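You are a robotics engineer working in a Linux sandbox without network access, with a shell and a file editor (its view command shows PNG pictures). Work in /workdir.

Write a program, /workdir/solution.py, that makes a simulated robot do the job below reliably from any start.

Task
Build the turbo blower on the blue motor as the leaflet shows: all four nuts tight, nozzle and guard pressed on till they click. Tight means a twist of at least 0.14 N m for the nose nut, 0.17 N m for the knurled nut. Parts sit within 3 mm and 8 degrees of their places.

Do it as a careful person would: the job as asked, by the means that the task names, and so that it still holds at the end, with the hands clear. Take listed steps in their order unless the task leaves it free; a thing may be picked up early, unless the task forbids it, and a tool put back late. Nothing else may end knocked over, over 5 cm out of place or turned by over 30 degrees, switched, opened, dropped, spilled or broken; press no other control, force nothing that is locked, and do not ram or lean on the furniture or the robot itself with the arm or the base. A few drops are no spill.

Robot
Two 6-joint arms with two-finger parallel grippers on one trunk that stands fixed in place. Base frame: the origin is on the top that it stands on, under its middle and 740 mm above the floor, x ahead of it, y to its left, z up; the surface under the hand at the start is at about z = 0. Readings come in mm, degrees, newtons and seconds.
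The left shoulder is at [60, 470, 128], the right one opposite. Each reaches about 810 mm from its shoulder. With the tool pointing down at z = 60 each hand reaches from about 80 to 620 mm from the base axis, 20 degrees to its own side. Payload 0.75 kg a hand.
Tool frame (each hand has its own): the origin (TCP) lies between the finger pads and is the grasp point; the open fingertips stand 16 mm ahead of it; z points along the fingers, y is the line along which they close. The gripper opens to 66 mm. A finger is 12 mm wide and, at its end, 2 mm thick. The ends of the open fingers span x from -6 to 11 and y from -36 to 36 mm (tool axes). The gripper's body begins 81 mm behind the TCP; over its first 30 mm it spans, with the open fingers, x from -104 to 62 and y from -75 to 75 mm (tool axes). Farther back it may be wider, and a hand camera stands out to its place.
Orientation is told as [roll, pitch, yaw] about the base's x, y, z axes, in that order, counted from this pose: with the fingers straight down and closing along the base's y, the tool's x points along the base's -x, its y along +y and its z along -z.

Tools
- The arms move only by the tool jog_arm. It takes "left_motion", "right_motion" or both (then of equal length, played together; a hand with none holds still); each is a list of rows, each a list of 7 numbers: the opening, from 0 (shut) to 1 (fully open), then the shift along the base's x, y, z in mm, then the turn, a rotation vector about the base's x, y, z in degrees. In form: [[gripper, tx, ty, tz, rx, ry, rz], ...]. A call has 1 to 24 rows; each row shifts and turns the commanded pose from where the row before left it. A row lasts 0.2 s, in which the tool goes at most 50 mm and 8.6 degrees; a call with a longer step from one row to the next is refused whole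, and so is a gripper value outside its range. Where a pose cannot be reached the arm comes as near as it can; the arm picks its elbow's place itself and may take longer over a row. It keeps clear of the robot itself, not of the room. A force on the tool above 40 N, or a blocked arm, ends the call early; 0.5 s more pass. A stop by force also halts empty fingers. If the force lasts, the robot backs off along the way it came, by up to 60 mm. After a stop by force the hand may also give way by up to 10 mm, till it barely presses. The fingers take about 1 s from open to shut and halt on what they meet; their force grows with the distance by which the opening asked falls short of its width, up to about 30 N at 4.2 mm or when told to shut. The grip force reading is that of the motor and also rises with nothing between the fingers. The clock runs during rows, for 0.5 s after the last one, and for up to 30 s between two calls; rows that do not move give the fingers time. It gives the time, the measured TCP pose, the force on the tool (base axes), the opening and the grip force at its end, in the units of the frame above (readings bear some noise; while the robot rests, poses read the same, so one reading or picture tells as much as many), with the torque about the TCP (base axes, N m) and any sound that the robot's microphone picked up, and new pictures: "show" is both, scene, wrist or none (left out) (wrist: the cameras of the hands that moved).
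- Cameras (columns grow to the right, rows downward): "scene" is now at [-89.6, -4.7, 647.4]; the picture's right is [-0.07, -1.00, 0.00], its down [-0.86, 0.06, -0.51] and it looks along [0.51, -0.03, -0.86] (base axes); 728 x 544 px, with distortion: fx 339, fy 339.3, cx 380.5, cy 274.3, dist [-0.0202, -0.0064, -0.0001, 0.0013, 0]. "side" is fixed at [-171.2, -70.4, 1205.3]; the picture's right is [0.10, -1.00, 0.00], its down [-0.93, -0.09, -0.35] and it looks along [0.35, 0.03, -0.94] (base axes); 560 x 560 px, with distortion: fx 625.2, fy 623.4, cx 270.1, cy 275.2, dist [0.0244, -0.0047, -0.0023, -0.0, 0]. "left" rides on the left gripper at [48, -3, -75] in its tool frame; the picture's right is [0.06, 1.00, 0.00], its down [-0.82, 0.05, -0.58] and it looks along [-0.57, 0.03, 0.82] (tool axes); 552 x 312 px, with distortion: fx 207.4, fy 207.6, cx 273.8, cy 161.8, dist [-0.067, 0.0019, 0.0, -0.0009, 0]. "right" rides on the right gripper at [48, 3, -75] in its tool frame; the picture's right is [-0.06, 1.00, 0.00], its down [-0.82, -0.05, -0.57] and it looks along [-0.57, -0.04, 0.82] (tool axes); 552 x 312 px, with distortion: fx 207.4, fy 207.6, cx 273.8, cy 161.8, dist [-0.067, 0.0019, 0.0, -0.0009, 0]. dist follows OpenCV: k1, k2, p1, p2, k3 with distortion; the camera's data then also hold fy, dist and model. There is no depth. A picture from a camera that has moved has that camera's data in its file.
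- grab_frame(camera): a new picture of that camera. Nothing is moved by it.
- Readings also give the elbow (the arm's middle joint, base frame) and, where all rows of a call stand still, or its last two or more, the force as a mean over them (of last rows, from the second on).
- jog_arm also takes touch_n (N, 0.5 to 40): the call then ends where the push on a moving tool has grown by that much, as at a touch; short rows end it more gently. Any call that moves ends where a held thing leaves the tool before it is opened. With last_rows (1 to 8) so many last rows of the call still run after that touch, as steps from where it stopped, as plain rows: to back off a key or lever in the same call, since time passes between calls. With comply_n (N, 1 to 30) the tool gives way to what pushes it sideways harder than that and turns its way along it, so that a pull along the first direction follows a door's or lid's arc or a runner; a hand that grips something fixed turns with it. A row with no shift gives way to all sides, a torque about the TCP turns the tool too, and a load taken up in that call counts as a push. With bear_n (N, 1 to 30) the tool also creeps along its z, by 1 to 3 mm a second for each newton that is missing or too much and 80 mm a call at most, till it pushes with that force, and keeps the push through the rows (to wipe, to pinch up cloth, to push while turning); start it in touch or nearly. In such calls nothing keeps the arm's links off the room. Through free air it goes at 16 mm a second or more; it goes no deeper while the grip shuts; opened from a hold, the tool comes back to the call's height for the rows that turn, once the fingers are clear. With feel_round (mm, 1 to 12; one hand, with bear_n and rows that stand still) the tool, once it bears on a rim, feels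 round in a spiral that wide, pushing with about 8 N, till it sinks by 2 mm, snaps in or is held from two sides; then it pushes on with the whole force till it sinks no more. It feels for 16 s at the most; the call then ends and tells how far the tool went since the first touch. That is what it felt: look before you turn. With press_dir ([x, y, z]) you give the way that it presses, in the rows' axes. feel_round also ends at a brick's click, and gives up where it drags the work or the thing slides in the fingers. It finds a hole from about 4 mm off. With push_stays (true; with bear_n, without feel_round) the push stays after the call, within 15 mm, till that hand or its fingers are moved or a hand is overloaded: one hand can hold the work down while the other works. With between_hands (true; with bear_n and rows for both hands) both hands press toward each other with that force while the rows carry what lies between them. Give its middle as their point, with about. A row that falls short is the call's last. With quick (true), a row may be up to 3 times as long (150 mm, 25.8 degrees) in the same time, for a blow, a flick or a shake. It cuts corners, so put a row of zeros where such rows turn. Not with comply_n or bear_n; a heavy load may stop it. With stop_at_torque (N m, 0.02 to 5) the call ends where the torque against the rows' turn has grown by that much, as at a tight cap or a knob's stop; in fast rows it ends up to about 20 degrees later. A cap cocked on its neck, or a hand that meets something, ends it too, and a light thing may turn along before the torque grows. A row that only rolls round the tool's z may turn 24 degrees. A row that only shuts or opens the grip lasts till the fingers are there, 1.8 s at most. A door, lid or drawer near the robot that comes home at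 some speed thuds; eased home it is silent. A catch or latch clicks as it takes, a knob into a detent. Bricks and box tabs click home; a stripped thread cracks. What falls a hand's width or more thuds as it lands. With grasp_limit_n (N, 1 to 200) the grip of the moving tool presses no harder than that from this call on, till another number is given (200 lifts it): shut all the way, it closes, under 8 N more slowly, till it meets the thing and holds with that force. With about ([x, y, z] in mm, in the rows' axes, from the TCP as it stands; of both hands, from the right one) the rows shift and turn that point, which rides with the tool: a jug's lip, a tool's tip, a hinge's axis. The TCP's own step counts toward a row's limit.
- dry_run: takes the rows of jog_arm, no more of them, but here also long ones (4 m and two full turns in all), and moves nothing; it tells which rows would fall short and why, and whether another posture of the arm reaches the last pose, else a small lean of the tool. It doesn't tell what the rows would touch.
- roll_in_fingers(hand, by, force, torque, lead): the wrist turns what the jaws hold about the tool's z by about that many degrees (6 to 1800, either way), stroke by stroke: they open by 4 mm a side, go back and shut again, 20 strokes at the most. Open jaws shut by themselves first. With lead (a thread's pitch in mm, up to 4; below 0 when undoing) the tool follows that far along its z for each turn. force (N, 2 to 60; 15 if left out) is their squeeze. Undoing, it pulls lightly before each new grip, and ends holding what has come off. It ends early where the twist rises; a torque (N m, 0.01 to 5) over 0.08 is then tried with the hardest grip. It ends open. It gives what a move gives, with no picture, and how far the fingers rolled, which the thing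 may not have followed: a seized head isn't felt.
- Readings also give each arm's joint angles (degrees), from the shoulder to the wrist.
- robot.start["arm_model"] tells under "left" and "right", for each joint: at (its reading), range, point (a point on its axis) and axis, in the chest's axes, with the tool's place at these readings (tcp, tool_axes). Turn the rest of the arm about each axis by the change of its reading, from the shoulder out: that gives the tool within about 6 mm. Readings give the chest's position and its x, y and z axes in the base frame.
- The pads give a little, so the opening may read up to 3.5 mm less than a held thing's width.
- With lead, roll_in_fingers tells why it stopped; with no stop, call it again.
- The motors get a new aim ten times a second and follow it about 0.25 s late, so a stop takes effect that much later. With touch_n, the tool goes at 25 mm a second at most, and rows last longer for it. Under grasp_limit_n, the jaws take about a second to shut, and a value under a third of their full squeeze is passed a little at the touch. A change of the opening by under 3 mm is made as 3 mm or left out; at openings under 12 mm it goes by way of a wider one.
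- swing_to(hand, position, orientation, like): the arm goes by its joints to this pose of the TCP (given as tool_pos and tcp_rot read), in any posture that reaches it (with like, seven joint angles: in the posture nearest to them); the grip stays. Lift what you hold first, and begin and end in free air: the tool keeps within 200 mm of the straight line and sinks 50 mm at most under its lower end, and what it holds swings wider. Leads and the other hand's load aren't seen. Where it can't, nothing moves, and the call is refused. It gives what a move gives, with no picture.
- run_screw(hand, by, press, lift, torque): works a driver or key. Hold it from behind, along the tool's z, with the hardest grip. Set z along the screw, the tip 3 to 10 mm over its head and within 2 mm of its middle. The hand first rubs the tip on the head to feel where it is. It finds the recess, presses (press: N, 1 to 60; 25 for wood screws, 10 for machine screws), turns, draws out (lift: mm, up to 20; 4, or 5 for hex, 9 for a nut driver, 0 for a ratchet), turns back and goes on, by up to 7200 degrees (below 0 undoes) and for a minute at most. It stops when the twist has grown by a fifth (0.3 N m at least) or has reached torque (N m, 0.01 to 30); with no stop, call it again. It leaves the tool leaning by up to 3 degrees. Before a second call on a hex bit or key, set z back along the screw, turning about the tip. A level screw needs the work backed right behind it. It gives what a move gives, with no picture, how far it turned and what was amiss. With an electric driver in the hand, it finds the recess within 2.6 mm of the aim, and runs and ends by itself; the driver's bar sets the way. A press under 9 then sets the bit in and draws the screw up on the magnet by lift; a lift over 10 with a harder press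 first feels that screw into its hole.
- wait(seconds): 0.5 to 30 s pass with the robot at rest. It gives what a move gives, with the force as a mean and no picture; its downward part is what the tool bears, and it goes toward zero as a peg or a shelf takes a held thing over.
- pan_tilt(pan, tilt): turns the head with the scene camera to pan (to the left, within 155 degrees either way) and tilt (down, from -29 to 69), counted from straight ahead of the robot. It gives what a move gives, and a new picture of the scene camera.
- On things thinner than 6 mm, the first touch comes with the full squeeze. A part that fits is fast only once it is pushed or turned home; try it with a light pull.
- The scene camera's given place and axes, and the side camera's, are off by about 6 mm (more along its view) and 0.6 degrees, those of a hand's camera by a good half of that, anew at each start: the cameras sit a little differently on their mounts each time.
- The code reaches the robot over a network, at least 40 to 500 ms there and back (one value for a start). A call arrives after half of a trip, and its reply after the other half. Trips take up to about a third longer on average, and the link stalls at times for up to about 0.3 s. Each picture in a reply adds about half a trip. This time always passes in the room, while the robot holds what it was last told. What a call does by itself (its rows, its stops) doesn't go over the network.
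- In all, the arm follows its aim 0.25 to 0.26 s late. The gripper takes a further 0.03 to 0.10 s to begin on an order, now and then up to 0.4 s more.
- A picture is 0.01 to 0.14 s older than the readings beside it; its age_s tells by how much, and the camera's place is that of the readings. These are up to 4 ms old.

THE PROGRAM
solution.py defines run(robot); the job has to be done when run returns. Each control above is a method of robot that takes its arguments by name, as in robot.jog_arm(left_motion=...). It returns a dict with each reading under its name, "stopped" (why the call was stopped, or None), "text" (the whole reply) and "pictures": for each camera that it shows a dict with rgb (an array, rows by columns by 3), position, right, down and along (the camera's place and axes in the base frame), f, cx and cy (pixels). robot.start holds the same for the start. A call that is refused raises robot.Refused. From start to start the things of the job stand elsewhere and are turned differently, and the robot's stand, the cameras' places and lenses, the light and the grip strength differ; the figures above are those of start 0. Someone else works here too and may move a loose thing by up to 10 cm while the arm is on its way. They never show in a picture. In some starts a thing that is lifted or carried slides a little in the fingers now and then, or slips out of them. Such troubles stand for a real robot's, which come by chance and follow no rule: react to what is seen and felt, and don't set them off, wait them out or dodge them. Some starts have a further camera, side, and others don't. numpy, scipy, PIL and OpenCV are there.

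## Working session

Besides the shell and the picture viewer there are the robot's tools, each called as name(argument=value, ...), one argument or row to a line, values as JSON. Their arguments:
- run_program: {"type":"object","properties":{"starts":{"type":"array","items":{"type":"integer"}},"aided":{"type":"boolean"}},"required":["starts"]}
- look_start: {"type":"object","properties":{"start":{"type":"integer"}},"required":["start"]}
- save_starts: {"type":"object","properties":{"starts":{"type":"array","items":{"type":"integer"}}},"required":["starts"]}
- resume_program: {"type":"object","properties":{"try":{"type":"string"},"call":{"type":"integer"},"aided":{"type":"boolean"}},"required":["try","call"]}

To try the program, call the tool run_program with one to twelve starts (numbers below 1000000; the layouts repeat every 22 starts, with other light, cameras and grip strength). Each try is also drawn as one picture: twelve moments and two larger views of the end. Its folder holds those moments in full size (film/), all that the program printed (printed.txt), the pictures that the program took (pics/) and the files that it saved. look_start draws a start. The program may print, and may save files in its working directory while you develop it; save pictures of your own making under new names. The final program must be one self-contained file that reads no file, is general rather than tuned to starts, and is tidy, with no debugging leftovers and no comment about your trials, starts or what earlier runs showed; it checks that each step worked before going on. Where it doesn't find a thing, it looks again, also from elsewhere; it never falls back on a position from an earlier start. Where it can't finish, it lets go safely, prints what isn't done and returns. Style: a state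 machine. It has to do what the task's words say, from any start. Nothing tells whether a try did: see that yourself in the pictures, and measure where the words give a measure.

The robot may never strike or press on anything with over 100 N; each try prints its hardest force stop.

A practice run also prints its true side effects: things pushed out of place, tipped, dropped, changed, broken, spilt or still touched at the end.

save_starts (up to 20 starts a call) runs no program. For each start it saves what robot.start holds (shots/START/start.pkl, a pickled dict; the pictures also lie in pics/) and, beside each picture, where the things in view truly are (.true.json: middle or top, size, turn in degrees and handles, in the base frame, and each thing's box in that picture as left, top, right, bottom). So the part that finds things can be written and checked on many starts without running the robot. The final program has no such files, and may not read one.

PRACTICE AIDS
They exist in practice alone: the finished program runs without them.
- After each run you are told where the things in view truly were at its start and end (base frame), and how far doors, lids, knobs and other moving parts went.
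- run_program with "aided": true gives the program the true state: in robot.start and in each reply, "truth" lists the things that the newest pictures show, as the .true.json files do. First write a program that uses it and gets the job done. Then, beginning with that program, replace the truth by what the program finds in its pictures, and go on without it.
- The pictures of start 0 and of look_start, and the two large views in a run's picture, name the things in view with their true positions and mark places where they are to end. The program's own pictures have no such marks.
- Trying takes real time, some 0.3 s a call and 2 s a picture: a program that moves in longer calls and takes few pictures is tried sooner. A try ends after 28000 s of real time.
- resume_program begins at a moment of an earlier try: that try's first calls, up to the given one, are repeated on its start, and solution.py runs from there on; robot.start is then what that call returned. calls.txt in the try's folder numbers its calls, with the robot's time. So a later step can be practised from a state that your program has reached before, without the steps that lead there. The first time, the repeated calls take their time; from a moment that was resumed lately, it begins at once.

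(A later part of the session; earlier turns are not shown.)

```bash
cd /workdir && cat src/a_geom.py src/b_vision.py src/c_shapes.py
```

```text
import cv2
import numpy as np
from scipy.spatial.transform import Rotation


# ---------------------------------------------------------------- geometry (mm and degrees)

UP = np.array([0.0, 0.0, 1.0])
DOWN = np.diag([-1.0, 1.0, -1.0])  # the tool's axes with the fingers straight down


def turn(vector):
    return cv2.Rodrigues(np.radians(np.asarray(vector, float)))[0]


def turn_vector(rotation):
    return np.degrees(Rotation.from_matrix(rotation[:3, :3]).as_rotvec())


def rx(angle):
    return turn([angle, 0, 0])


def ry(angle):
    return turn([0, angle, 0])


def rz(angle):
    return turn([0, 0, angle])


def pose(rotation=None, position=(0, 0, 0)):
    frame = np.eye(4)
    frame[:3, 3] = position
    if rotation is not None:
        frame[:3, :3] = rotation
    return frame


def shift(x=0.0, y=0.0, z=0.0):
    return pose(None, (x, y, z))


def twist(six):
    return pose(turn(six[3:]), six[:3])


def untwist(frame):
    return np.r_[frame[:3, 3], turn_vector(frame)]


def inv(frame):
    return pose(frame[:3, :3].T, -frame[:3, 3] @ frame[:3, :3])


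def carry(frame, points):
    return np.asarray(points, float) @ frame[:3, :3].T + frame[:3, 3]


def norm(vectors):
    return np.linalg.norm(vectors, axis=-1)


def unit(vectors):
    return vectors / np.maximum(norm(vectors), 1e-9)[..., None]


def wrap(angle):
    return (angle + 180) % 360 - 180


def bearing_of(vector):
    return np.degrees(np.arctan2(vector[1], vector[0]))


def angle_between(a, b):
    return np.degrees(np.arccos(np.clip(unit(a) @ unit(b), -1, 1)))


def spokes(angles):
    angles = np.radians(angles)
    return np.stack([np.cos(angles), np.sin(angles), np.zeros_like(angles)], -1)


def least_squares(residuals, start, rounds=4, step=1e-3):
    """Gauss-Newton on residuals that are already scaled by their deviations."""
    x = np.array(start, float)
    for _ in range(rounds):
        r = residuals(x)
        slope = np.array([residuals(x + step * e) - r for e in np.eye(len(x))]).T / step
        x -= np.linalg.lstsq(slope, r, rcond=None)[0]
    return x


# ---------------------------------------------------------------- pictures and edge fitting

BRIGHT, DARK, ORANGE, BRASS, GREY, ANY = range(6)  # what is higher inside an edge than outside
CUE_STEP = np.array([0.10, 0.10, 0.025, 0.018, 0.012, 0.0])  # the least step of each cue that counts


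def cues(colour):
    r, g, b = colour[..., 0], colour[..., 1], colour[..., 2]
    total = r + g + b + 0.12
    light = np.log(np.maximum(total, 0.05))
    return np.stack([light, -light, (r - g) / total, (0.5 * (r + g) - b) / total, (r - g) / total, 0 * r], -1)


def sample(image, pixels):
    flat = np.clip(pixels.reshape(-1, 2), -9, 9999).astype(np.float32)
    count = len(flat)
    flat = np.concatenate([flat, np.zeros((-count % 256 or 256, 2), np.float32)]).reshape(-1, 256, 2)
    values = cv2.remap(image, flat, None, cv2.INTER_CUBIC, borderMode=cv2.BORDER_REPLICATE)
    return values.reshape(-1, *image.shape[2:])[:count].reshape(*pixels.shape[:-1], *image.shape[2:])


class View:
    """A picture with its lens, the camera's pose in the base frame and a mask of covered pixels."""

    def __init__(self, picture):
        self.colour = picture["rgb"].astype(np.float32) / 255
        self.focal = np.array([picture["f"], picture.get("fy", picture["f"])], float)
        self.centre = np.array([picture["cx"], picture["cy"]], float)
        self.dist = np.array(picture.get("dist", np.zeros(5)), float)
        u, _, vt = np.linalg.svd(np.array([picture["right"], picture["down"], picture["along"]], float).T)
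        self.pose = pose(u @ vt, picture["position"])
        self.covered = np.zeros(self.colour.shape[:2], np.uint8)

    def lens(self, points):
        depth = np.maximum(points[..., 2], 1e-3)
        x, y = np.clip(points[..., 0] / depth, -1.75, 1.75), np.clip(points[..., 1] / depth, -1.25, 1.25)
        k1, k2, p1, p2, k3 = self.dist
        r = x * x + y * y
        gain = 1 + r * (k1 + r * (k2 + r * k3))
        bent = np.stack([x * gain + 2 * p1 * x * y + p2 * (r + 2 * x * x),
                         y * gain + 2 * p2 * x * y + p1 * (r + 2 * y * y)], -1)
        return self.centre + self.focal * bent

    def pixels(self, points):
        return self.lens(carry(inv(self.pose), points))

    def rays(self, pixels):
        matrix = np.array([[self.focal[0], 0, self.centre[0]], [0, self.focal[1], self.centre[1]], [0, 0, 1]])
        flat = cv2.undistortPoints(np.asarray(pixels, float).reshape(-1, 1, 2), matrix, self.dist)[:, 0]
        return unit(np.c_[flat, np.ones(len(flat))]) @ self.pose[:3, :3].T

    def on_level(self, pixels, height):
        rays = self.rays(pixels)
        return self.pose[:3, 3] + rays * ((height - self.pose[2, 3]) / np.minimum(rays[:, 2], -1e-3))[:, None]

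    def shows(self, pixels, covered=None):
        covered = self.covered if covered is None else covered
        rows, columns = covered.shape
        u, v = np.rint(pixels[..., 0]).astype(int), np.rint(pixels[..., 1]).astype(int)
        inside = (u >= 2) & (u < columns - 2) & (v >= 2) & (v < rows - 2)
        return inside & (covered[np.clip(v, 0, rows - 1), np.clip(u, 0, columns - 1)] == 0)

    def cover(self, hulls, margin=2, onto=None):
        """The mask with the outlines of these convex point sets (base frame) added."""
        mask = (self.covered if onto is None else onto).copy()
        for points in hulls:
            local = carry(inv(self.pose), points)
            local = local[local[:, 2] > 5]
            if len(local) > 2:
                outline = cv2.convexHull(np.rint(self.lens(local)).astype(np.int32))
                cv2.fillConvexPoly(mask, outline, 1)
                if margin:
                    cv2.polylines(mask, [outline], True, 1, 2 * margin + 1)
        return mask


class Edges:
    """Points on a thing's visible edges, with the way along each edge, the way out of it and its cue."""

    def __init__(self, points, along, out, cue):
        self.points = np.reshape(points, (-1, 3))
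        self.along = np.broadcast_to(along, self.points.shape)
        self.out = np.broadcast_to(out, self.points.shape)
        self.cue = np.broadcast_to(cue, len(self.points)).astype(int)

    def __getitem__(self, keep):
        return Edges(self.points[keep], self.along[keep], self.out[keep], self.cue[keep])

    def moved(self, frame):
        return Edges(carry(frame, self.points), self.along @ frame[:3, :3].T, self.out @ frame[:3, :3].T, self.cue)

    @staticmethod
    def join(parts):
        return Edges(*(np.concatenate([getattr(p, name) for p in parts]) for name in ("points", "along", "out", "cue")))

    @staticmethod
    def circle(radius, height, cue, step=2.0):
        out = spokes(np.linspace(0, 360, int(np.clip(2 * np.pi * radius / step, 14, 110)), endpoint=False))
        return Edges(radius * out + height * UP, np.cross(UP, out), out, cue)

    @staticmethod
    def line(a, b, out, cue, step=2.0):
        a, b = np.asarray(a, float), np.asarray(b, float)
        count = max(1, int(round(norm(b - a) / step)) - 1)
        return Edges(a + np.outer(np.arange(1, count + 1) / (count + 1), b - a), unit(b - a), out, cue)

    def in_picture(self, view, to_camera):
        """Pixels of the points and the unit normals there, pointing out."""
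        at = view.lens(carry(to_camera, self.points))
        along = unit(view.lens(carry(to_camera, self.points + 0.1 * self.along)) - at)
        normal = np.stack([along[:, 1], -along[:, 0]], -1)
        outward = view.lens(carry(to_camera, self.points + 0.1 * self.out)) - at
        return at, normal * np.where((outward * normal).sum(1) < 0, -1, 1)[:, None]


def find_steps(view, at, normal, cue, reach):
    """Along each normal, the offset of the best colour step that has the right cue, and whether there is one."""
    offsets = np.arange(-reach - 1.5, reach + 1.51, 0.5)
    colours = sample(view.colour, at[:, None] + normal[:, None] * offsets[:, None])
    rows = np.arange(len(at))
    level = cues(colours)[rows, :, cue]
    size = norm(colours[:, 4:] - colours[:, :-4])
    offsets = offsets[2:-2]
    fits = (level[:, :-4] - level[:, 4:] >= CUE_STEP[cue][:, None])[:, 1:-1]
    peak = fits & (size[:, 1:-1] >= size[:, :-2]) & (size[:, 1:-1] >= size[:, 2:]) & (size[:, 1:-1] > 0.04)
    worth = peak * np.sqrt(size[:, 1:-1]) * np.exp(-0.5 * (offsets[1:-1] / reach) ** 2)
    best = worth.argmax(1) + 1
    before, top, after = size[rows, best - 1], size[rows, best], size[rows, best + 1]
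    between = np.clip(0.5 * (before - after) / np.minimum(before - 2 * top + after, -1e-6), -1, 1)
    return offsets[best] + 0.5 * between, peak.any(1)


class Fit:
    """A shape's pose in the base frame as one picture has it, and how well its edges were met."""

    def __init__(self, frame, share=0.0, count=0, seen=0.0, information=None):
        self.pose, self.share, self.count, self.seen, self.information = frame, share, count, seen, information


def fit_shape(view, shape, guess, spread, reaches=(4, 3, 2, 1.5), covered=None, start=None):
    """Move a shape from a guess onto its edges. spread: how far it may be off along and about its own axes."""
    spread = np.asarray(spread, float)
    spread = np.diag(spread) if spread.ndim == 1 else spread
    prior = inv(view.pose) @ guess
    x = np.zeros(spread.shape[1])
    if start is not None:
        x = np.linalg.lstsq(spread, untwist(inv(guess) @ start), rcond=None)[0]
    for reach in reaches:
        to_camera = prior @ twist(spread @ x)
        edges = shape.edges(inv(to_camera)[:3, 3])
        at, normal = edges.in_picture(view, to_camera)
        visible = view.shows(at, covered)
        if visible.sum() < 6:
            return Fit(guess)
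        edges, at, normal = edges[visible], at[visible], normal[visible]
        offset, found = find_steps(view, at, normal, edges.cue, reach)
        slope = np.array([((view.lens(carry(prior @ twist(spread @ (x + 1e-3 * e)), edges.points)) - at)
                           * normal).sum(1) for e in np.eye(len(x))]).T / 1e-3
        step = np.zeros(len(x))
        for width in np.linspace(reach, 0.3 * reach, 4):
            weight = found / (1 + ((offset - slope @ step) / width) ** 2) ** 2 / 0.6 ** 2
            information = slope.T @ (slope * weight[:, None])
            step = np.linalg.solve(information + np.eye(len(x)), slope.T @ (weight * offset) - x)
        x += step
    met = found & (np.abs(offset - slope @ step) < 0.8)
    return Fit(guess @ twist(spread @ x), met.mean(), met.sum(), visible.mean(), information)


def edge_scores(view, edges, frames, covered=None):
    """For each of many poses of the same edges, how much of them the picture shows (-1 to 1)."""
    local = inv(view.pose) @ frames
    points = np.stack([edges.points, edges.points + 0.1 * edges.along, edges.points + 0.1 * edges.out])
    at, ahead, outside = view.lens(np.einsum("fij,knj->kfni", local[:, :3, :3], points) + local[:, None, :3, 3])
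    along = unit(ahead - at)
    normal = np.stack([along[..., 1], -along[..., 0]], -1)
    normal *= np.where(((outside - at) * normal).sum(-1) < 0, -1.4, 1.4)[..., None]
    pick = np.broadcast_to(edges.cue[None, :, None], (*at.shape[:2], 1))
    step = np.take_along_axis(cues(sample(view.colour, at - normal)) - cues(sample(view.colour, at + normal)), pick, 2)
    value = np.clip(step[..., 0] / (4 * CUE_STEP[edges.cue] + 1e-6), -1, 1)
    visible = view.shows(at, covered) & (edges.cue != ANY)
    return (value * visible).sum(1) / np.maximum(visible.sum(1), 0.4 * len(edges.points))


# ---------------------------------------------------------------- shapes

class Turned:
    """A solid of revolution about z. profile: its closed section as (radius, height), counter-clockwise.
    rims: (radius, height, cue) of its sharp circles. flanks: (index in the profile, cue) of its outline's sides."""

    def __init__(self, profile, rims, flanks=(), step=1.6):
        self.profile = np.array(profile, float)
        self.flanks, self.step = flanks, step
        self.rims = Edges.join([Edges.circle(r, z, cue, step) for r, z, cue, *_ in rims])
        self.rim_outline_only = np.concatenate(
            [np.full(len(Edges.circle(r, z, cue, step).points), bool(only)) for r, z, cue, *only in rims])

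    def hides(self, points, eye):
        """Which points (in the shape's frame) the solid hides from the eye."""
        way = eye - points
        (r0, z0), (r1, z1) = self.profile.T, np.roll(self.profile, -1, 0).T
        dr, dz = r1 - r0, np.where(np.abs(z1 - z0) < 1e-3, 1e-3, z1 - z0)
        base = r0 + (points[:, 2:] - z0) * dr / dz
        gain = way[:, 2:] * dr / dz
        a = (way[:, :2] ** 2).sum(1)[:, None] - gain ** 2
        b = (points[:, :2] * way[:, :2]).sum(1)[:, None] - base * gain
        c = (points[:, :2] ** 2).sum(1)[:, None] - base ** 2
        square = b * b - a * c
        root = np.sqrt(np.maximum(square, 0))
        hidden = np.zeros(len(points), bool)
        for sign in (-1, 1):
            t = (sign * root - b) / np.where(np.abs(a) < 1e-9, 1e-9, a)
            share = (points[:, 2:] + t * way[:, 2:] - z0) / dz
            hidden |= ((square > 0) & (t * norm(way)[:, None] > 0.7) & (t < 1) & (share >= 0) & (share <= 1)).any(1)
        return hidden

    def edges(self, eye):
        rims = self.rims
        behind = rims.points + 0.4 * rims.out + 60 * unit(rims.points - eye)
        parts = [rims[~(self.rim_outline_only & self.hides(behind, eye))]]
        for index, cue in self.flanks:
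            (r0, z0), (r1, z1) = self.profile[index], self.profile[index + 1]
            cosine = (r0 + (eye[2] - z0) * (r1 - r0) / (z1 - z0)) / max(norm(eye[:2]), 1e-6)
            if abs(cosine) < 0.9:
                for out in spokes(bearing_of(eye) + np.degrees(np.arccos(cosine)) * np.array([-1, 1])):
                    parts.append(Edges.line(r0 * out + z0 * UP, r1 * out + z1 * UP, out, cue, self.step))
        edges = Edges.join(parts)
        return edges[~self.hides(edges.points + 0.15 * edges.out * (edges.cue != DARK)[:, None], eye)]


class Prism:
    """A convex outline (counter-clockwise) drawn up along z; only its silhouette is used."""

    def __init__(self, outline, bottom, top, cue):
        self.low = np.c_[outline, np.full(len(outline), bottom)]
        self.high = np.c_[outline, np.full(len(outline), top)]
        self.normals = unit(np.cross(np.roll(self.low, -1, 0) - self.low, UP))
        self.cue = cue

    def edges(self, eye):
        facing = ((eye - self.low) * self.normals).sum(1) > 0
        parts = []
        for i, normal in enumerate(self.normals):
            for corners, cap in ((self.high, UP), (self.low, -UP)):
                if facing[i] != ((eye - corners[0]) @ cap > 0):
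                    parts.append(Edges.line(corners[i], corners[(i + 1) % len(corners)], normal + cap, self.cue, 1.5))
            if facing[i] != facing[i - 1]:
                parts.append(Edges.line(self.low[i], self.high[i], normal + self.normals[i - 1], self.cue, 1.5))
        return Edges.join(parts)


class Drawing:
    """Edges that look the same from everywhere."""

    def __init__(self, edges):
        self.fixed = edges

    def edges(self, eye):
        return self.fixed


class Group:
    """Several shapes at their poses; the turned ones hide the others."""

    def __init__(self, members):
        self.members = members

    def edges(self, eye):
        parts = []
        for shape, frame in self.members:
            edges = shape.edges(carry(inv(frame), eye)).moved(frame)
            for other, other_frame in self.members:
                if other is not shape and isinstance(other, Turned) and len(edges.points):
                    back = inv(other_frame)
                    edges = edges[~other.hides(carry(back, edges.points), carry(back, eye))]
            parts.append(edges)
        return Edges.join(parts)


def outline_edges(outline, cue, step=2.5):
    corners = np.c_[outline, np.zeros(len(outline))]
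    return Edges.join([Edges.line(a, b, np.cross(b - a, UP), cue, step) for a, b in zip(corners, np.roll(corners, -1, 0))])


def wedge(half_length, thin, wide, blunt, shoulder):
    return np.array([(-half_length, -thin), (shoulder, -wide), (half_length, -blunt),
                     (half_length, blunt), (shoulder, wide), (-half_length, thin)])
```

```bash
cd /workdir && cat src/d_parts.py src/e_arm.py
```

```text
# ---------------------------------------------------------------- the motor and its parts

PLATE_HEIGHT, PLATE_RADIUS, RECESS_RADIUS = 82.5, 92.8, 31.8
RECESS_FLOOR, SHAFT_TOP, STUD_TOP = -22.0, 72.5, 53.0  # heights over the plate
LUG_TOP, INLET_TOP = 37.0, 70.0
STUDS = [shift(*80 * spokes(angle)) for angle in (35, 140, -75)]
SLOTS = [pose(rz(13 + i * 360 / 7)) @ pose(rz(60), (52, 0, 0)) for i in range(7)]
SLOT_EDGES = Edges.join([outline_edges(wedge(15.3, 1.85, 4.9, 3, 12), DARK).moved(slot) for slot in SLOTS])
PLATE = Drawing(Edges.join([SLOT_EDGES, Edges.circle(PLATE_RADIUS, 0, GREY, 4), Edges.circle(RECESS_RADIUS, 0, ANY, 3)]))

UPRIGHT, LYING, FLIPPED = np.eye(3), ry(90), ry(180)


def drum(radius, bottom, top, top_radius=None):
    ring = spokes(np.linspace(0, 360, 12 if radius < 15 else 24, endpoint=False))
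    return np.concatenate([radius * ring + bottom * UP, (top_radius or radius) * ring + top * UP])


def block(x, y, z):
    return np.array([(a, b, c) for a in x for b in y for c in z], float)


class Kind:
    """A sort of part, with its origin in the middle of its underside.
    hulls: convex pieces of it; the fingers close on the first, where it is `width` wide, at the height `tips`.
    rests: the ways it can lie on the bench. Either end of a reversible part may be its top."""

    def __init__(self, name, colour, shape, hulls, width, tips, rests=(UPRIGHT,), reversible=False, round_=True):
        self.name, self.colour, self.shape, self.hulls = name, colour, shape, hulls
        self.width, self.tips, self.rests, self.reversible, self.round = width, tips, rests, reversible, round_
        self.points = np.concatenate(hulls)
        self.height, self.radius = self.points[:, 2].max(), norm(self.points[:, :2]).max()
        self.middle = 0.5 * self.height * UP

    def resting(self, rotation, x=0.0, y=0.0):
        """The pose in which it lies on the bench, so turned, with its middle over x, y."""
        middle = rotation @ self.middle
        return pose(rotation, (x - middle[0], y - middle[1], -(self.points @ rotation[2]).min()))


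def tube(radius, bore, height, cue, bottom=0.0):
    return Turned([(bore, bottom), (radius, bottom), (radius, height), (bore, height)],
                  [(radius, height, ANY), (radius, bottom, cue), (bore, height, DARK), (bore, bottom, DARK)], [(1, cue)])


def casing_shape():
    body = Turned([(24.6, 21), (69.9, 0), (69.9, 20.6), (58, 42), (28, 42), (28, INLET_TOP), (24.6, INLET_TOP)],
                  [(28, INLET_TOP, ANY), (24.6, INLET_TOP, DARK), (69.9, 20.6, GREY, True)], step=2.5)
    lug = Turned([(4.5, 0), (10, 0), (10, LUG_TOP), (4.5, LUG_TOP)], [(10, LUG_TOP, ANY), (4.5, LUG_TOP, DARK)])
    return Group([(body, np.eye(4))] + [(lug, stud) for stud in STUDS])


def nose_shape():
    dome = [(9.7 * np.cos(a), 11.5 + 14.9 * np.sin(a)) for a in np.radians([25, 50, 70, 90])]
    return Turned([(3.5, 0), (9.95, 0), (9.95, 12.5)] + dome + [(0, 12), (3.5, 12)], [(9.95, 0, ORANGE, True)],
                  [(i, ORANGE) for i in range(1, 6)], 1.2)


VANE_SHAPE = Prism(wedge(15, 1.3, 4.4, 3, 12.5), 0, 23.6, ORANGE)

BEARING = Kind("foil bearing", "brass", tube(13, 6.4, 22, BRASS), [drum(13, 0, 22)], 26, 14,
               (UPRIGHT, LYING), reversible=True)
COLLAR = Kind("thrust collar", "dark",
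              Turned([(6.4, 0), (18, 0), (18, 5.2), (10.9, 5.2), (10.9, 15.6), (6.4, 15.6)],
                     [(18, 0, DARK), (18, 5.2, ANY), (10.9, 15.6, ANY), (10.9, 5.2, ANY), (6.4, 15.6, DARK)], [(1, DARK)]),
              [drum(11, 5, 15.6), drum(18, 0, 5.2)], 22, 8.5)
VANE = Kind("diffuser vane", "orange", VANE_SHAPE, [np.concatenate([VANE_SHAPE.low, VANE_SHAPE.high])], 6, 14,
            (UPRIGHT, ry(-6) @ rx(90)), reversible=True, round_=False)
IMPELLER = Kind("impeller", "silver",
                Turned([(3.7, 0), (36.2, 0), (36.2, 4.4), (7, 20), (7, 44.6), (3.7, 44.6)],
                       [(36.2, 4.4, GREY), (3.7, 44.6, DARK), (7, 44.6, ANY)]),
                [drum(7, 30, 44.6), drum(36.2, 0, 5), drum(36, 5, 32, 22)], 14, 36.5)
SLEEVE = Kind("spacer sleeve", "silver", tube(8, 3.65, 14.6, ANY), [drum(8, 0, 14.6)], 16, 6.5,
              (UPRIGHT, LYING), reversible=True)
NOSE_NUT = Kind("nose nut", "red", nose_shape(), [np.concatenate([drum(10, 0, 15), drum(7.5, 21, 26.3, 2)])], 20, 6.5,
                (UPRIGHT, LYING))
CASING = Kind("scroll casing", "silver", casing_shape(),
              [drum(28, 42, INLET_TOP), drum(70, 0, 21), drum(66, 21, 44, 54), block((-88, 5), (-66, -41), (22, 48))]
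              + [carry(stud, drum(10, 0, LUG_TOP)) for stud in STUDS], 56, 54, round_=False)
KNURLED_NUT = Kind("knurled nut", "brass", tube(11.75, 4.05, 17.7, BRASS, 4.8), [drum(11.8, 4.8, 17.7), drum(8, 0, 4.8)],
                   23.5, 9.5, (UPRIGHT, LYING))
NOZZLE = Kind("nozzle", "dark",
              Turned([(21, 0), (24, 0), (24, 9), (28, 9), (29.7, 35), (26.7, 35)], [(29.7, 35, DARK, True), (26.7, 35, ANY)]),
              [drum(28, 9, 35, 29.7), drum(24, 0, 9)], 58, 22)
GUARD = Kind("guard", "yellow",
             Turned([(0, 0), (33, 0), (33, 9), (8, 9), (8, 22.5), (0, 22.5)],
                    [(33, 0, BRASS), (33, 9, BRASS, True), (8, 22.5, ANY)], [(1, BRASS)]),
             [drum(8, 9, 22.5), drum(33, 0, 9)], 16, 13)
KINDS = [BEARING, COLLAR, VANE, IMPELLER, SLEEVE, NOSE_NUT, CASING, KNURLED_NUT, NOZZLE, GUARD]


class Thing:
    """A part somewhere in the base frame; doubt is how far off (mm) its pose may be."""

    def __init__(self, kind, frame, doubt):
        self.kind, self.pose, self.doubt = kind, frame, doubt

    @property
    def middle(self):
        return carry(self.pose, self.kind.middle)

    @property
    def hulls(self):
        return [carry(self.pose, hull) for hull in self.kind.hulls]

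    @property
    def upright(self):
        return self.pose[2, 2] > 0.9


# ---------------------------------------------------------------- an arm

SHOULDERS = {"left": np.array([60.0, 470.0, 128.0]), "right": np.array([60.0, -470.0, 128.0])}
MIRROR = {"left": np.array([-1, 1, 1, -1, 1, -1]), "right": np.ones(6)}
UPPER_ARM, FOREARM, HAND = np.array([60.0, 0.0, 300.0]), 300.0, 199.7
JOINT_LOW, JOINT_HIGH = np.array([-120, -85, 23, -120, 15, -166]), np.array([120, 66, 166, 120, 117, 166])
FRICTION = np.array([0.15, 1.12, 0.35, 0.12, 0.2, 0.18])  # degrees by which each joint trails its aim
TURNAROUND = np.array([0.05, 0.1, 0.15, 0.1, 0.1, 0.1])  # travel over which that allowance changes sides
SAG = np.array([0, 2.45, 0.9, 0, 0, 0])  # degrees for each metre of lever
FULL_OPENING = 66.0
FINGER_LINES = np.array([(8.51, 0.11, 16), (-1.64, -0.08, 16), (-18.31, 4.56, -30), (13.21, 13.67, -10.32)])


def about(axis, angles):
    return Rotation.from_rotvec(np.multiply.outer(angles, np.eye(3)[axis]), degrees=True).as_matrix()


def chain(side, joints):
    """The elbow, the wrist and the tool's pose at these joint angles (one set or many)."""
    q = np.moveaxis(joints * MIRROR[side], -1, 0)
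    upper = about(2, q[0]) @ about(1, q[1])
    fore = upper @ about(1, q[2])
    tool = np.zeros((*fore.shape[:-2], 4, 4))
    tool[..., :3, :3] = fore @ about(2, q[3]) @ about(1, q[4]) @ about(2, q[5])
    elbow = SHOULDERS[side] + upper @ UPPER_ARM
    wrist = elbow + FOREARM * fore[..., 2]
    tool[..., :3, 3], tool[..., 3, 3] = wrist + HAND * tool[..., :3, 2], 1
    return elbow, wrist, tool


def forward(side, joints):
    return chain(side, joints)[2]


def inverse(side, tool):
    """Joint angles with the elbow up; for a pose that is too far, those of the stretched arm."""
    wrist = tool[..., :3, 3] - HAND * tool[..., :3, 2] - SHOULDERS[side]
    upper, crank = norm(UPPER_ARM), np.arctan2(UPPER_ARM[0], UPPER_ARM[2])
    bend = np.arccos(np.clip((norm(wrist) ** 2 - upper ** 2 - FOREARM ** 2) / (2 * upper * FOREARM), -1, 1))
    waist = np.degrees(np.arctan2(wrist[..., 1], wrist[..., 0]))
    shoulder = np.degrees(np.arctan2(norm(wrist[..., :2]), wrist[..., 2]) - crank
                          - np.arctan2(FOREARM * np.sin(bend), upper + FOREARM * np.cos(bend)))
    elbow = np.degrees(bend + crank)
    m = np.swapaxes(about(2, waist) @ about(1, shoulder + elbow), -1, -2) @ tool[..., :3, :3]
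    hand = np.degrees([np.arctan2(m[..., 1, 2], m[..., 0, 2]), np.arccos(np.clip(m[..., 2, 2], -1, 1)),
                       np.arctan2(m[..., 2, 1], -m[..., 2, 0])])
    return np.stack([waist, shoulder, elbow, *hand], -1) * MIRROR[side]


def finger_edges(width):
    """The outline of both fingers as the hand's camera sees it, in the tool's frame."""
    parts = []
    for flip in (np.array([1, 1, 1]), np.array([1, -1, 1])):
        near, far, far_root, near_root = (FINGER_LINES + (0, width / 2, 0)) * flip
        parts += [Edges.line(far, far + 0.75 * (far_root - far), (-1, -1, 0) * flip, DARK, 1.5),
                  Edges.line(near, near_root, flip, DARK, 1.8), Edges.line(near, far, (0, -1, 1) * flip, DARK, 2.0)]
    return Edges.join(parts)


def finger_hulls(width):
    near, far, far_root, near_root = FINGER_LINES + (0, width / 2, 0)
    corners = np.array([near, far, far + 1.9 * (far_root - far), near + 2.4 * (near_root - near),
                        (30, width / 2 + 28, -50), (-30, width / 2 + 28, -70)])
    return [corners, corners * (1, -1, 1)]


class Halted(Exception):
    """A move ended early."""


class Arm:
    """One arm. Poses are true ones: the readings, corrected by the joints' zero errors once those are known."""

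    def __init__(self, robot, side):
        self.robot, self.side = robot, side
        self.offsets = np.zeros(6)
        self.lean, self.trim = np.zeros(6), np.zeros(6)
        self.read(robot.start)
        self.nominal_mount = inv(self.reading) @ View(robot.start["pictures"][side]).pose
        self.mount = self.nominal_mount
        self.opening = FULL_OPENING
        self.squeeze = None
        self.aim, self.goal, self.aim_known = self.reading, self.joints, False

    def read(self, reply):
        roll, pitch, yaw = reply[self.side + "_tcp_rot"]
        self.reading = pose(rz(yaw) @ ry(pitch) @ rx(roll) @ DOWN, reply[self.side + "_tool_pos"])
        self.joints = inverse(self.side, self.reading)
        self.width = reply[self.side + "_gripper_width"]
        self.reply = reply

    @property
    def tool(self):
        return self.tool_at(self.joints)

    def tool_at(self, joints):
        return forward(self.side, joints + self.offsets)

    def solve(self, tools):
        return inverse(self.side, tools) - self.offsets

    def strain(self, tools):
        """How awkward each pose is for the arm: 0 for an easy one, infinite for one that it cannot take."""
        joints = self.solve(tools)
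        room = np.minimum(joints - JOINT_LOW, JOINT_HIGH - joints)
        ease = np.clip(1 - room / (10, 8, 20, 40, 12, 16), 0, 1)
        return np.where((room > 0).all(-1) & (joints[..., 2] + self.offsets[2] > 15), (ease ** 2).sum(-1), np.inf)

    def aim_for(self, joints):
        """The pose to command so that the soft joints come to rest at these angles, coming from the last goal."""
        self.lean = np.clip(self.lean + (joints - self.goal) / TURNAROUND, -1, 1)
        self.goal = joints
        elbow, _, tool = chain(self.side, joints)
        reach = [norm((point - SHOULDERS[self.side])[:2]) for point in (tool[:3, 3], elbow)]
        levers = np.array([0, reach[0], reach[0] - np.sign(joints[1] + 11.3) * reach[1], 0, 0, 0]) / 1000
        return forward(self.side, joints + FRICTION * self.lean - SAG * levers)

    def row(self, step=np.zeros(6)):
        return [float(np.clip((self.opening + 0.8) / 67.3, 0, 1)) if 0 < self.opening < 65 else float(self.opening > 0),
                *map(float, step)]

    def send(self, rows, look=False, **options):
        """Play rows; if they end early or the robot moves the aim itself, start afresh from the measured pose."""
        if self.squeeze:
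            options["grasp_limit_n"], self.squeeze = self.squeeze, None
        while rows:
            now, rows = rows[:24], rows[24:]
            self.read(self.robot.jog_arm(**{self.side + "_motion": now}, **options,
                                         show="wrist" if look and not rows else "none"))
            reason = self.reply["stopped"] or ("out of reach" if "out of reach" in self.reply["text"] else None)
            if reason or "bear_n" in options:
                self.forget_aim()
            if reason:
                raise Halted(reason)
        return self.view(self.reply) if look else None

    def forget_aim(self):
        self.aim, self.goal, self.aim_known = self.reading, self.joints, False
        self.lean, self.trim = np.zeros(6), np.zeros(6)

    def fix_aim(self):
        """In free air, give the arm an absolute aim, so that it is known again."""
        self.aim = self.aim_for(self.joints)
        yaw, pitch, roll = Rotation.from_matrix(self.aim[:3, :3] @ DOWN).as_euler("ZYX", degrees=True)
        self.read(self.robot.swing_to(hand=self.side, position=self.aim[:3, 3].tolist(),
                                      orientation=[float(roll), float(pitch), float(yaw)]))
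        self.aim_known = True

    def follow(self, path, rest=1, **options):
        """Go through these joint angles, one to a row."""
        rows = []
        for joints in path:
            aim = self.aim_for(joints)
            step = np.r_[aim[:3, 3] - self.aim[:3, 3], turn_vector(aim[:3, :3] @ self.aim[:3, :3].T)]
            count = int(max(norm(step[:3]) / 49, norm(step[3:]) / 8.5)) + 1
            rows += [self.row(step / count)] * count
            self.aim = aim
        return self.send(rows + [self.row()] * rest, **options)

    def slide(self, tool, pace=12.0, **options):
        """Go straight to a pose nearby, by pace mm a row, keeping the trim that settle has found."""
        start = self.tool_at(self.goal - self.trim)
        step = untwist(inv(start) @ tool)
        count = int(max(norm(step[:3]) / pace, norm(step[3:]) / 5)) + 1
        tools = np.array([start @ twist(step * (i + 1) / count) for i in range(count)])
        return self.follow(self.solve(tools) + self.trim, **options)

    def settle(self, tool, point, across, along=1.0, tries=6):
        """Nudge the arm till a point of the tool's frame is where that pose puts it, across and along the vertical."""
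        for attempt in range(tries + 1):
            miss = carry(tool, point) - carry(self.tool, point)
            askew = norm(turn_vector(inv(self.tool) @ tool)) > 0.9
            if (norm(miss[:2]) < across and abs(miss[2]) < along and not askew) or attempt == tries:
                return miss
            miss[2] *= abs(miss[2]) > 0.7 * along
            change = self.solve(tool if askew else shift(*miss) @ self.tool) - self.joints
            self.trim = self.trim + change
            self.follow([self.goal + change])

    def grip(self, opening, squeeze=None, **options):
        self.opening, self.squeeze = opening, squeeze
        return self.send([self.row()] * 3, **options)

    def view(self, reply):
        view = View(reply["pictures"][self.side])
        view.joints = inverse(self.side, view.pose @ inv(self.nominal_mount))
        view.tool = self.tool_at(view.joints)
        view.pose = view.tool @ self.mount
        view.covered = view.cover([carry(view.tool, hull) for hull in finger_hulls(self.width)], 3)
        return view

    def look(self):
        return self.send([self.row()], look=True)
```

View /workdir/start0/pics/000_scene.png

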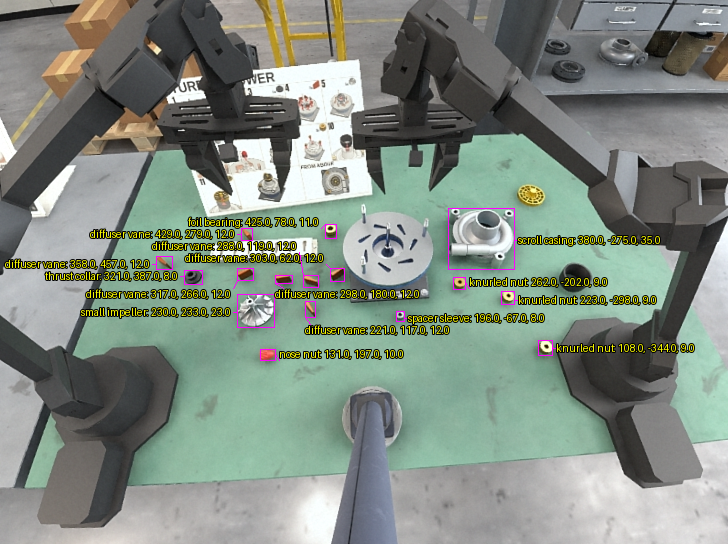

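```bash
cd /workdir && cat u.py dv.py devlog.py cal1.py cal2.py fing.py; cat solution.py | head -80; ls runs shots/0 shots/0/pics
```

```text
import pickle, json, numpy as np, cv2, glob, os
from PIL import Image
def load(s): return pickle.load(open(f'/workdir/shots/{s}/start.pkl','rb'))
def truth(s):
    T={}
    for f in glob.glob(f'/workdir/shots/{s}/pics/*.true.json'):
        for t in json.load(open(f))['things']:
            T[(t['name'],tuple(t['centre']))]=t
    return list(T.values())
def save(name,im): Image.fromarray(np.ascontiguousarray(im).astype(np.uint8)).save('/workdir/v/'+name+'.png')
def up(im,k): return cv2.resize(im,None,fx=k,fy=k,interpolation=cv2.INTER_CUBIC)
def grid(ims,n):
    h=max(i.shape[0] for i in ims); w=max(i.shape[1] for i in ims)
    r=(len(ims)+n-1)//n
    G=np.zeros((h*r,w*n,3),np.uint8)
    for k,i in enumerate(ims):
        G[k//n*h:k//n*h+i.shape[0],k%n*w:k%n*w+i.shape[1]]=i
    return G
def cam_K(p): return np.array([[p['f'],0,p['cx']],[0,p['fy'],p['cy']],[0,0,1.]])
def cam_R(p): return np.array([p['right'],p['down'],p['along']],float).T
def pproj(p,X):
    X=np.atleast_2d(np.array(X,float)); Y=(X-np.array(p['position']))@cam_R(p)
    return cv2.projectPoints(Y,np.zeros(3),np.zeros(3),cam_K(p),np.array(p['dist'],float))[0][:,0]
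def pback(p,uv,z=0):
    n=cv2.undistortPoints(np.array(uv,float).reshape(-1,1,2),cam_K(p),np.array(p['dist'],float))[:,0]
    d=np.c_[n,np.ones(len(n))]@cam_R(p).T; o=np.array(p['position'])
    return o+d*((z-o[2])/d[:,2])[:,None]
def topview(p,z,x0,x1,y0,y1,res):
    xs=np.arange(x1,x0,-res); ys=np.arange(y1,y0,-res)
    X,Y=np.meshgrid(xs,ys,indexing='ij')
    uv=pproj(p,np.c_[X.ravel(),Y.ravel(),np.full(X.size,z)]).reshape(*X.shape,2).astype(np.float32)
    return cv2.remap(p['rgb'],uv[...,0],uv[...,1],cv2.INTER_CUBIC)
def loadpic(f):
    p=json.load(open(f+'.json')); p['rgb']=np.array(Image.open(f+'.png').convert('RGB')); return p
def rundir(n):
    if isinstance(n,str) and '_' in n:
        a,b=n.split('_'); return sorted(glob.glob(f'/workdir/runs/{int(a):03d}_start{b}')+glob.glob(f'/workdir/runs/{int(a):03d}_start{b}_*'))[0]
    return sorted(glob.glob(f'/workdir/runs/{int(n):03d}_*'))[0]
def getlog(n):
    d=rundir(n); L=[]
    with open(d+'/log.pkl','rb') as f:
        while True:
            try: L.append(pickle.load(f))
            except Exception: break
    for e in L:
        if 'r' in e:
            for p in e['r']['pictures'].values():
                if p['file']: p['file']=d+'/'+p['file']
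    return L
def rgb(p):
    if 'rgb' not in p: p['rgb']=np.array(Image.open(p['file']).convert('RGB'))
    return p['rgb']
import glob as _g
from ef import *
import ef as _ef
for _f in sorted(_g.glob('/workdir/src/[a-y]_*.py')): exec(compile(open(_f).read(),_f,'exec'))
def mkview(p): rgb(p); return View(p)
def overlay(v,items,k=4,pad=12,box=None,covered=None):
    im=up((np.clip(v.colour,0,1)*255).astype(np.uint8),k); A=[]
    for shape,T in items:
        tc=inv(v.pose)@T; e=shape.edges(inv(tc)[:3,3]); at,n=e.in_picture(v,tc); ok=v.shows(at,covered); A.append(at)
        if ok.sum():
            o,f=find_steps(v,at,n,e.cue,1.5); good=f&(abs(o)<.8)
            draw(im,at[ok&good],k,(0,255,255),1); draw(im,at[ok&~good],k,(255,0,255),1)
    if box is None:
        A=np.vstack(A); box=[*(A.min(0)-pad),*(A.max(0)+pad)]
    b=np.clip(np.array(box),0,[v.colour.shape[1]-1,v.colour.shape[0]-1]*2).astype(int)*k
    return im[b[1]:max(b[3],b[1]+4),b[0]:max(b[2],b[0]+4)]
def fitsize(im,w,h):
    s=min(w/im.shape[1],h/im.shape[0]); return cv2.resize(im,(max(1,int(im.shape[1]*s)),max(1,int(im.shape[0]*s))),interpolation=cv2.INTER_AREA if s<1 else cv2.INTER_CUBIC)
def search_xy(v,shape,T,half,step,covered=None,yaws=(0,)):
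    a=np.arange(-half,half+.01,step); best=(-9,None)
    for y in yaws:
        U=T.copy(); U[:3,:3]=rz(y)@T[:3,:3]; e=shape.edges(carry(inv(U),v.pose[:3,3])); e=e[::max(1,len(e.points)//70)]
        F=np.array([shift(x,y)@U for x in a for y in a]); s=edge_scores(v,e,F,covered)
        if s.max()>best[0]: best=(s.max(),F[s.argmax()])
    return best
import pickle as _pk, os as _os, time as _tm, glob as _gl
class Logged:
    def __init__(s,robot):
        s._r=robot; s.Refused=robot.Refused; s._f=open('log.pkl','wb'); s._seen=set(); s.n=0
        s.start=robot.start; s._put('start',{},robot.start,0)
    def _put(s,name,kw,r,dt):
        new=sorted(set(_gl.glob('pics/*.png'))-s._seen); s._seen|=set(new)
        d=dict(r); P={}
        for c,p in (r.get('pictures') or {}).items():
            f=[x for x in new if x.endswith('_'+c+'.png')]
            P[c]={k:v for k,v in p.items() if k!='rgb'}; P[c]['file']=f[-1] if f else None; p['file']=P[c]['file']
        d['pictures']=P
        _pk.dump(dict(n=s.n,name=name,kw=kw,r=d,dt=dt),s._f); s._f.flush()
    def note(s,tag,**kw):
        _pk.dump(dict(n=s.n,name='note',tag=tag,kw=kw),s._f); s._f.flush()
    def __getattr__(s,name):
        def call(**kw):
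            t=_tm.time(); r=getattr(s._r,name)(**kw); s.n+=1; s._put(name,kw,r,_tm.time()-t); return r
        return call
from dv import *
w=outline_edges(wedge(15.25,1.85,4.9,3,12),DARK,2.5)
slots=Edges.join([w.moved(pose(rz(13+i*360/7))@pose(rz(60),(51.85,0,0))) for i in range(7)])
P=Drawing(Edges.join([slots,Edges.circle(92.5,0,GREY,4),Edges.circle(31.7,0,ANY,3)]))
D={}
for s in (0,2,4,9):
    L=getlog(f'8_{s}'); M=[e for e in L if e.get('tag')=='motor'][0]['kw']['M']
    for h in SG:
        ps=[]
        for e in L[1:]:
            if 'r' in e and h in e['r']['pictures'] and e['name']=='jog_arm': p=e['r']['pictures'][h]; p['r']=e['r']; p['h']=h; ps.append(p)
        ps=ps[:24]; mx=np.sort([rgb(p).astype(float).max(2) for p in ps],0)[-5]; fm=ndi.binary_dilation(ndi.binary_opening(mx<110,iterations=2),iterations=3).astype(np.uint8)
        out=[]
        for p in ps:
            v=mkview(p); v.covered=fm
            sc,U=search_xy(v,P,shift(*M),36,3,yaws=(-6,-3,0,3,6)); f=fit_shape(v,P,U,[8,8,12,4,4,4],(6,6,5,4,3,2,1.5,1.5))
            out.append(dict(q=np.delete(p['r'][h+'_joint angles'],2),T=readT(p),C=v.pose,P=f.pose,share=f.share,count=f.count,I=f.information,guess=U,file=p['file'],p={k:x for k,x in p.items() if k not in('rgb','r')}))
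        D[s,h]=out; print(s,h,np.array([o['share'] for o in out]),np.mean([untwist(o['P']) for o in out],0),np.std([untwist(o['P']) for o in out],0))
pickle.dump(D,open('cal8.pkl','wb'))
from dv import *
from scipy.optimize import least_squares as LS
D=pickle.load(open('cal8.pkl','rb'))
def levers(h,q):
    a=np.radians; s=np.sin
    xe=300*s(a(q[1]))+60*np.cos(a(q[1])); xw=300*s(a(q[1]+q[2])); J=jac(h,q)
    t=J[2,4]; r=J[2,3]   # dz/dq of tcp (m/rad)
    return xe/300,xw/300,-t/.2,-r/.2
for (s,h),O in D.items():
    prev=None; L=getlog(f'8_{s}'); qs=[(e['n'],np.delete(e['r'][h+'_joint angles'],2)) for e in L if 'r' in e and h+'_joint angles' in e['r']]
    ns=[e['n'] for e in L[1:] if 'r' in e and h in e['r']['pictures'] and e['name']=='jog_arm']; qd=dict(qs)
    Mn=np.mean([untwist(inv(o['T'])@o['C']) for o in O],0)
    for o,n in zip(O,ns):
        o['dir']=np.tanh((qd[n]-qd[n-1])/.3); o['T']=o['C']@inv(twist(Mn)); o['q']=ik(h,o['T']); o['Mn']=twist(Mn); o['lev']=levers(h,o['q']); o['obs']=inv(o['C'])@o['P']
    print(s,h,Mn)
def res(h,O,off,mount,plate,sag,back,scale):
    out=[]
    for o in O:
        xe,xw,t,r=o['lev']; d=off+np.array([0,sag[0]*xe+sag[1]*xw+sag[5]*t,sag[2]*xw+sag[6]*t,sag[3]*r,sag[4]*t,0])+back*o['dir']
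        C=fk(h,o['q']+d)@o['Mn']@twist(mount); X=o['obs'].copy(); X[:3,3]*=scale
        out.append(untwist(inv(plate)@C@X))
    return np.array(out)
W=np.array([.2,.2,.2,.08,.08,.05])
def run(use_sag,use_back):
    def un(x):
        g=x[:15]; R={}
        for i,s in enumerate((0,2,4,9)):
            y=x[15+27*i:42+27*i]; plate=pose(rz(y[2]),(y[0],y[1],g[0]))
            for j,h in enumerate(SG): z=y[3+12*j:15+12*j]; R[s,h]=(z[:6],z[6:],plate,g[2:9]*use_sag,g[9:15]*use_back,g[1])
        return R
    def f(x):
        R=un(x); return np.concatenate([np.r_[(res(k[1],D[k],*a)/W).ravel(),a[0]/2,a[1]/[3,3,3,.4,.4,.4]] for k,a in R.items()]+[x[2:15]/1.5])
    x=np.r_[86,1,np.zeros(13)]
    for p in((320,-50),(270,50),(320,0),(320,50)): x=np.r_[x,p,np.zeros(25)]
    n=len(f(x)); S=np.zeros((n,len(x)),bool); S[:,:15]=1; m=24*6+12
    for i in range(4):
        for j in range(2): S[(2*i+j)*m:(2*i+j+1)*m,15+27*i:18+27*i]=1; S[(2*i+j)*m:(2*i+j+1)*m,18+27*i+12*j:30+27*i+12*j]=1
    x=LS(f,x,jac_sparsity=S,tr_options=dict(atol=1e-12,btol=1e-12,maxiter=3000),x_scale='jac',max_nfev=12).x; print('z,scale',x[0],x[1],'sag',x[2:9],'back',x[9:15]); R=un(x)
    for k,a in R.items(): print(k,'off',a[0],'mount',a[1],untwist(a[2])[[0,1,5]],'rms',res(k[1],D[k],*a).std(0))
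    return R
R=run(0,0)
pickle.dump((R,{k:O[0]['Mn'] for k,O in D.items()}),open('cal8r.pkl','wb'))
from dv import *
from scipy.optimize import least_squares as LS
R,MN=pickle.load(open('cal8r.pkl','rb')); D=pickle.load(open('cal8.pkl','rb'))
items=[]
for (s,h),O in D.items():
    p=dict(O[0]['p']); p['rgb']=np.mean([np.array(Image.open(o['file']).convert('RGB')) for o in O],0)
    items.append(((s,h),View(p),np.mean([66.05])))
    if h=='left':
        L=getlog(f'8_{s}'); 
        for e in [e for e in L[1:] if e['name']=='jog_arm'][-3:-1]: items.append(((s,h),mkview(e['r']['pictures']['left']),e['r']['left_gripper_width']))
def pts(g,w):
    A,B,C,Dd=g.reshape(4,3); out=[]
    for sg in(-1,1):
        m=lambda X:(X+[0,w/2,0])*[1,sg,1]
        for a,b,o,t in((B,C,[-1,-1,0],np.linspace(.04,.75,24)),(A,Dd,[1,1,1],np.linspace(.06,.9,16)),(A,B,[0,-1,1],np.linspace(.25,.75,5))):
            out.append(Edges(m(a)+t[:,None]*(m(b)-m(a)),unit(m(b)-m(a)),np.array(o)*[1,sg,1],DARK))
    return Edges.join(out)
g=np.array([7,.3,16,-1,0,16,-22,4,-30,12,14,-10.]); g0=g.copy(); keys=list(D); M={k:R[k][1].copy() for k in keys}
for reach in(7,6,5,4,3,2,2,1.5):
    obs=[]
    for k,v,w in items:
        e=pts(g,w); at,n=e.in_picture(v,inv(MN[k]@twist(M[k]))); o,f=find_steps(v,at,n,e.cue,reach); obs.append((f&v.shows(at),at+o[:,None]*n,n))
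    def res(x):
        out=[]
        for (k,v,w),(ok,uv,n) in zip(items,obs):
            i=keys.index(k); T=MN[k]@twist(x[15+6*i:21+6*i]); out.append((((v.lens(carry(inv(T),pts(x[:12],w).points))-uv)*n).sum(1))[ok]/.5)
        for i,k in enumerate(keys):
            d=untwist(MN[k]@twist(x[15+6*i:21+6*i])@inv(MN[k]@twist(R[k][1]))); P=(MN[k]@twist(x[15+6*i:21+6*i]))[:3,3]-(MN[k]@twist(R[k][1]))[:3,3]
            out.append(np.r_[(P-x[12:15])/[.4,.4,1],d[3:]/.08])
        out.append((x[:12]-g0)/np.array([3,2,.05,3,1,.05,5,5,.01,5,5,.01])); out.append(x[12:15]/[.3,.1,5])
        return np.concatenate(out)
    r=LS(res,np.r_[g,np.zeros(3),np.concatenate([M[k] for k in keys])],loss='cauchy',f_scale=max(1,reach-1.5),max_nfev=6); x=r.x; g=x[:12]; M={k:x[15+6*i:21+6*i] for i,k in enumerate(keys)}
print(g.reshape(4,3),x[12:15],np.median(abs(r.fun))*.5)
for k in keys: print(k,(MN[k]@twist(M[k]))[:3,3]-(MN[k]@twist(R[k][1]))[:3,3],(MN[k]@twist(M[k]))[:3,3]-MN[k][:3,3])
ims=[]
for k,v,w in items[:6]:
    v.pose=MN[k]@twist(M[k]); ims.append(fitsize(overlay(v,[(Drawing(pts(g,w)),np.eye(4))],3,box=(140,80,420,311)),560,460))
save('a',grid(ims,3))
pickle.dump({k:MN[k]@twist(M[k]) for k in keys},open('mount8.pkl','wb'))
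import numpy as np
from scipy.spatial.transform import Rotation as Rot
def rx(a): c,s=np.cos(np.radians(a)),np.sin(np.radians(a)); return np.array([[1,0,0],[0,c,-s],[0,s,c]])
def ry(a): c,s=np.cos(np.radians(a)),np.sin(np.radians(a)); return np.array([[c,0,s],[0,1,0],[-s,0,c]])
def rz(a): c,s=np.cos(np.radians(a)),np.sin(np.radians(a)); return np.array([[c,-s,0],[s,c,0],[0,0,1]])
def pose(R=None,p=(0,0,0)):
    T=np.eye(4); T[:3,3]=p
    if R is not None: T[:3,:3]=R
    return T
DOWN=np.diag([-1.,1,-1])
def rpy(e): return rz(e[2])@ry(e[1])@rx(e[0])@DOWN
def rotvec(R): return np.degrees(Rot.from_matrix(R).as_rotvec())
def fromvec(v): return Rot.from_rotvec(np.radians(v)).as_matrix()
SG={'left':-1,'right':1}
def fk(h,q):
    s=SG[h]
    return pose(rz(s*q[0])@ry(q[1]),(60,-s*470,128))@pose(ry(q[2]),(60,0,300))@pose(rz(s*q[3])@ry(q[4]),(0,0,300))@pose(rz(s*q[5]),(0,0,199.7))
def ik(h,T):
    s=SG[h]; w=T[:3,3]-199.7*T[:3,2]-(60,-s*470,128)
    az=np.degrees(np.arctan2(w[1],w[0])); r=np.hypot(w[0],w[1]); d=np.hypot(r,w[2]); L=np.hypot(60,300); o=np.degrees(np.arctan2(60,300))
    c=(d*d-L*L-9e4)/(600*L)
    if abs(c)>1: return None
    b=np.arccos(c); q2=np.degrees(np.arctan2(r,w[2])-np.arctan2(300*np.sin(b),L+300*np.cos(b)))-o; q4=np.degrees(b)+o
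    M=(rz(az)@ry(q2+q4)).T@T[:3,:3]
    return np.array([s*az,q2,q4,s*np.degrees(np.arctan2(M[1,2],M[0,2])),np.degrees(np.arccos(np.clip(M[2,2],-1,1))),s*np.degrees(np.arctan2(M[2,1],-M[2,0]))])
def jac(h,q):
    T=fk(h,q); J=np.zeros((6,6))
    for j in range(6):
        d=np.array(q,float); d[j]+=1e-3; U=fk(h,d)
        J[:3,j]=(U[:3,3]-T[:3,3])/np.radians(1e-3)/1000; J[3:,j]=rotvec(U[:3,:3]@T[:3,:3].T)/1e-3
    return J
import pickle as _pk, os as _os, time as _tm, glob as _gl
class Logged:
    def __init__(s,robot):
        s._r=robot; s.Refused=robot.Refused; s._f=open('log.pkl','wb'); s._seen=set(); s.n=0
        s.start=robot.start; s._put('start',{},robot.start,0)
    def _put(s,name,kw,r,dt):
        new=sorted(set(_gl.glob('pics/*.png'))-s._seen); s._seen|=set(new)
        d=dict(r); P={}
        for c,p in (r.get('pictures') or {}).items():
            f=[x for x in new if x.endswith('_'+c+'.png')]
            P[c]={k:v for k,v in p.items() if k!='rgb'}; P[c]['file']=f[-1] if f else None; p['file']=P[c]['file']
        d['pictures']=P
        _pk.dump(dict(n=s.n,name=name,kw=kw,r=d,dt=dt),s._f); s._f.flush()
    def note(s,tag,**kw):
        _pk.dump(dict(n=s.n,name='note',tag=tag,kw=kw),s._f); s._f.flush()
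    def __getattr__(s,name):
        def call(**kw):
            t=_tm.time(); r=getattr(s._r,name)(**kw); s.n+=1; s._put(name,kw,r,_tm.time()-t); return r
        return call
def run(robot):
    robot=Logged(robot); rng=np.random.default_rng(1)
    P={'left':[330,100,170],'right':[300,-140,200]}; cmd={}; q={}; c0={}
    for h in SG:
        r=robot.swing_to(hand=h,position=[P[h][0],P[h][1]-SG[h]*60,230],orientation=[0,0,0]); cmd[h]=pose(rpy([0,0,0]),[P[h][0],P[h][1]-SG[h]*60,230]); c0[h]=ik(h,cmd[h])
    def play(tag,seq):
        rows={}
        for h in SG:
            rows[h+'_motion']=[]
            for d in seq:
                T=fk(h,c0[h]+d); rows[h+'_motion'].append([1,*map(float,T[:3,3]-cmd[h][:3,3]),*map(float,rotvec(T[:3,:3]@cmd[h][:3,:3].T))]); cmd[h]=T
        r=robot.jog_arm(**rows)
        robot.note('s',kind=tag,seq=np.array(seq),q={h:ik(h,pose(rpy(r[h+'_tcp_rot']),r[h+'_tool_pos']))-c0[h] for h in SG})
    Z=np.zeros(6); A=np.array([.5,1.8,1.1,.6,1.,.6])
    def dither(c,n=8): return [c+A*(1-i/n)*(-1)**i for i in range(n) for _ in range(2)]+[c]
    for k in range(3):
        c=rng.uniform(-1,1,6)*[.4,.5,.5,.5,.5,.5]*(k>1); play('dither',dither(c))
    for k in range(8):
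        c=rng.uniform(-1,1,6)*[.4,.5,.5,.5,.5,.5]*(k>1); play('fast',[c+A*[1.3,0,-1.3,1.3,1.3,1.3]*(1-i/10)*(-1)**i for i in range(10)]+[c])
    play('dither',dither(Z))
    for k in range(50):
        a=rng.uniform(-1,1,6)*A*[1,.9,1,1,1,1]; play('pulse',[a,a,a,Z])
    for j in (0,2,3,4):
        for a in np.r_[np.arange(1,9),np.arange(7,-9,-1)]/8:
            d=Z.copy(); d[j]=a*A[j]; play('ramp%d'%j,[d])
runs:
003_start1
004_start0
005_start0
006_start0
007_start1
007_start2
008_start0
008_start2
008_start4
008_start9
009_start0
009_start4
010_start0
010_start4

shots/0:
pics
start.pkl

shots/0/pics:
000_left.json
000_left.png
000_left.true.json
000_right.json
000_right.png
000_right.true.json
000_scene.json
000_scene.png
000_scene.true.json
000_side.json
000_side.png
000_side.true.json
```

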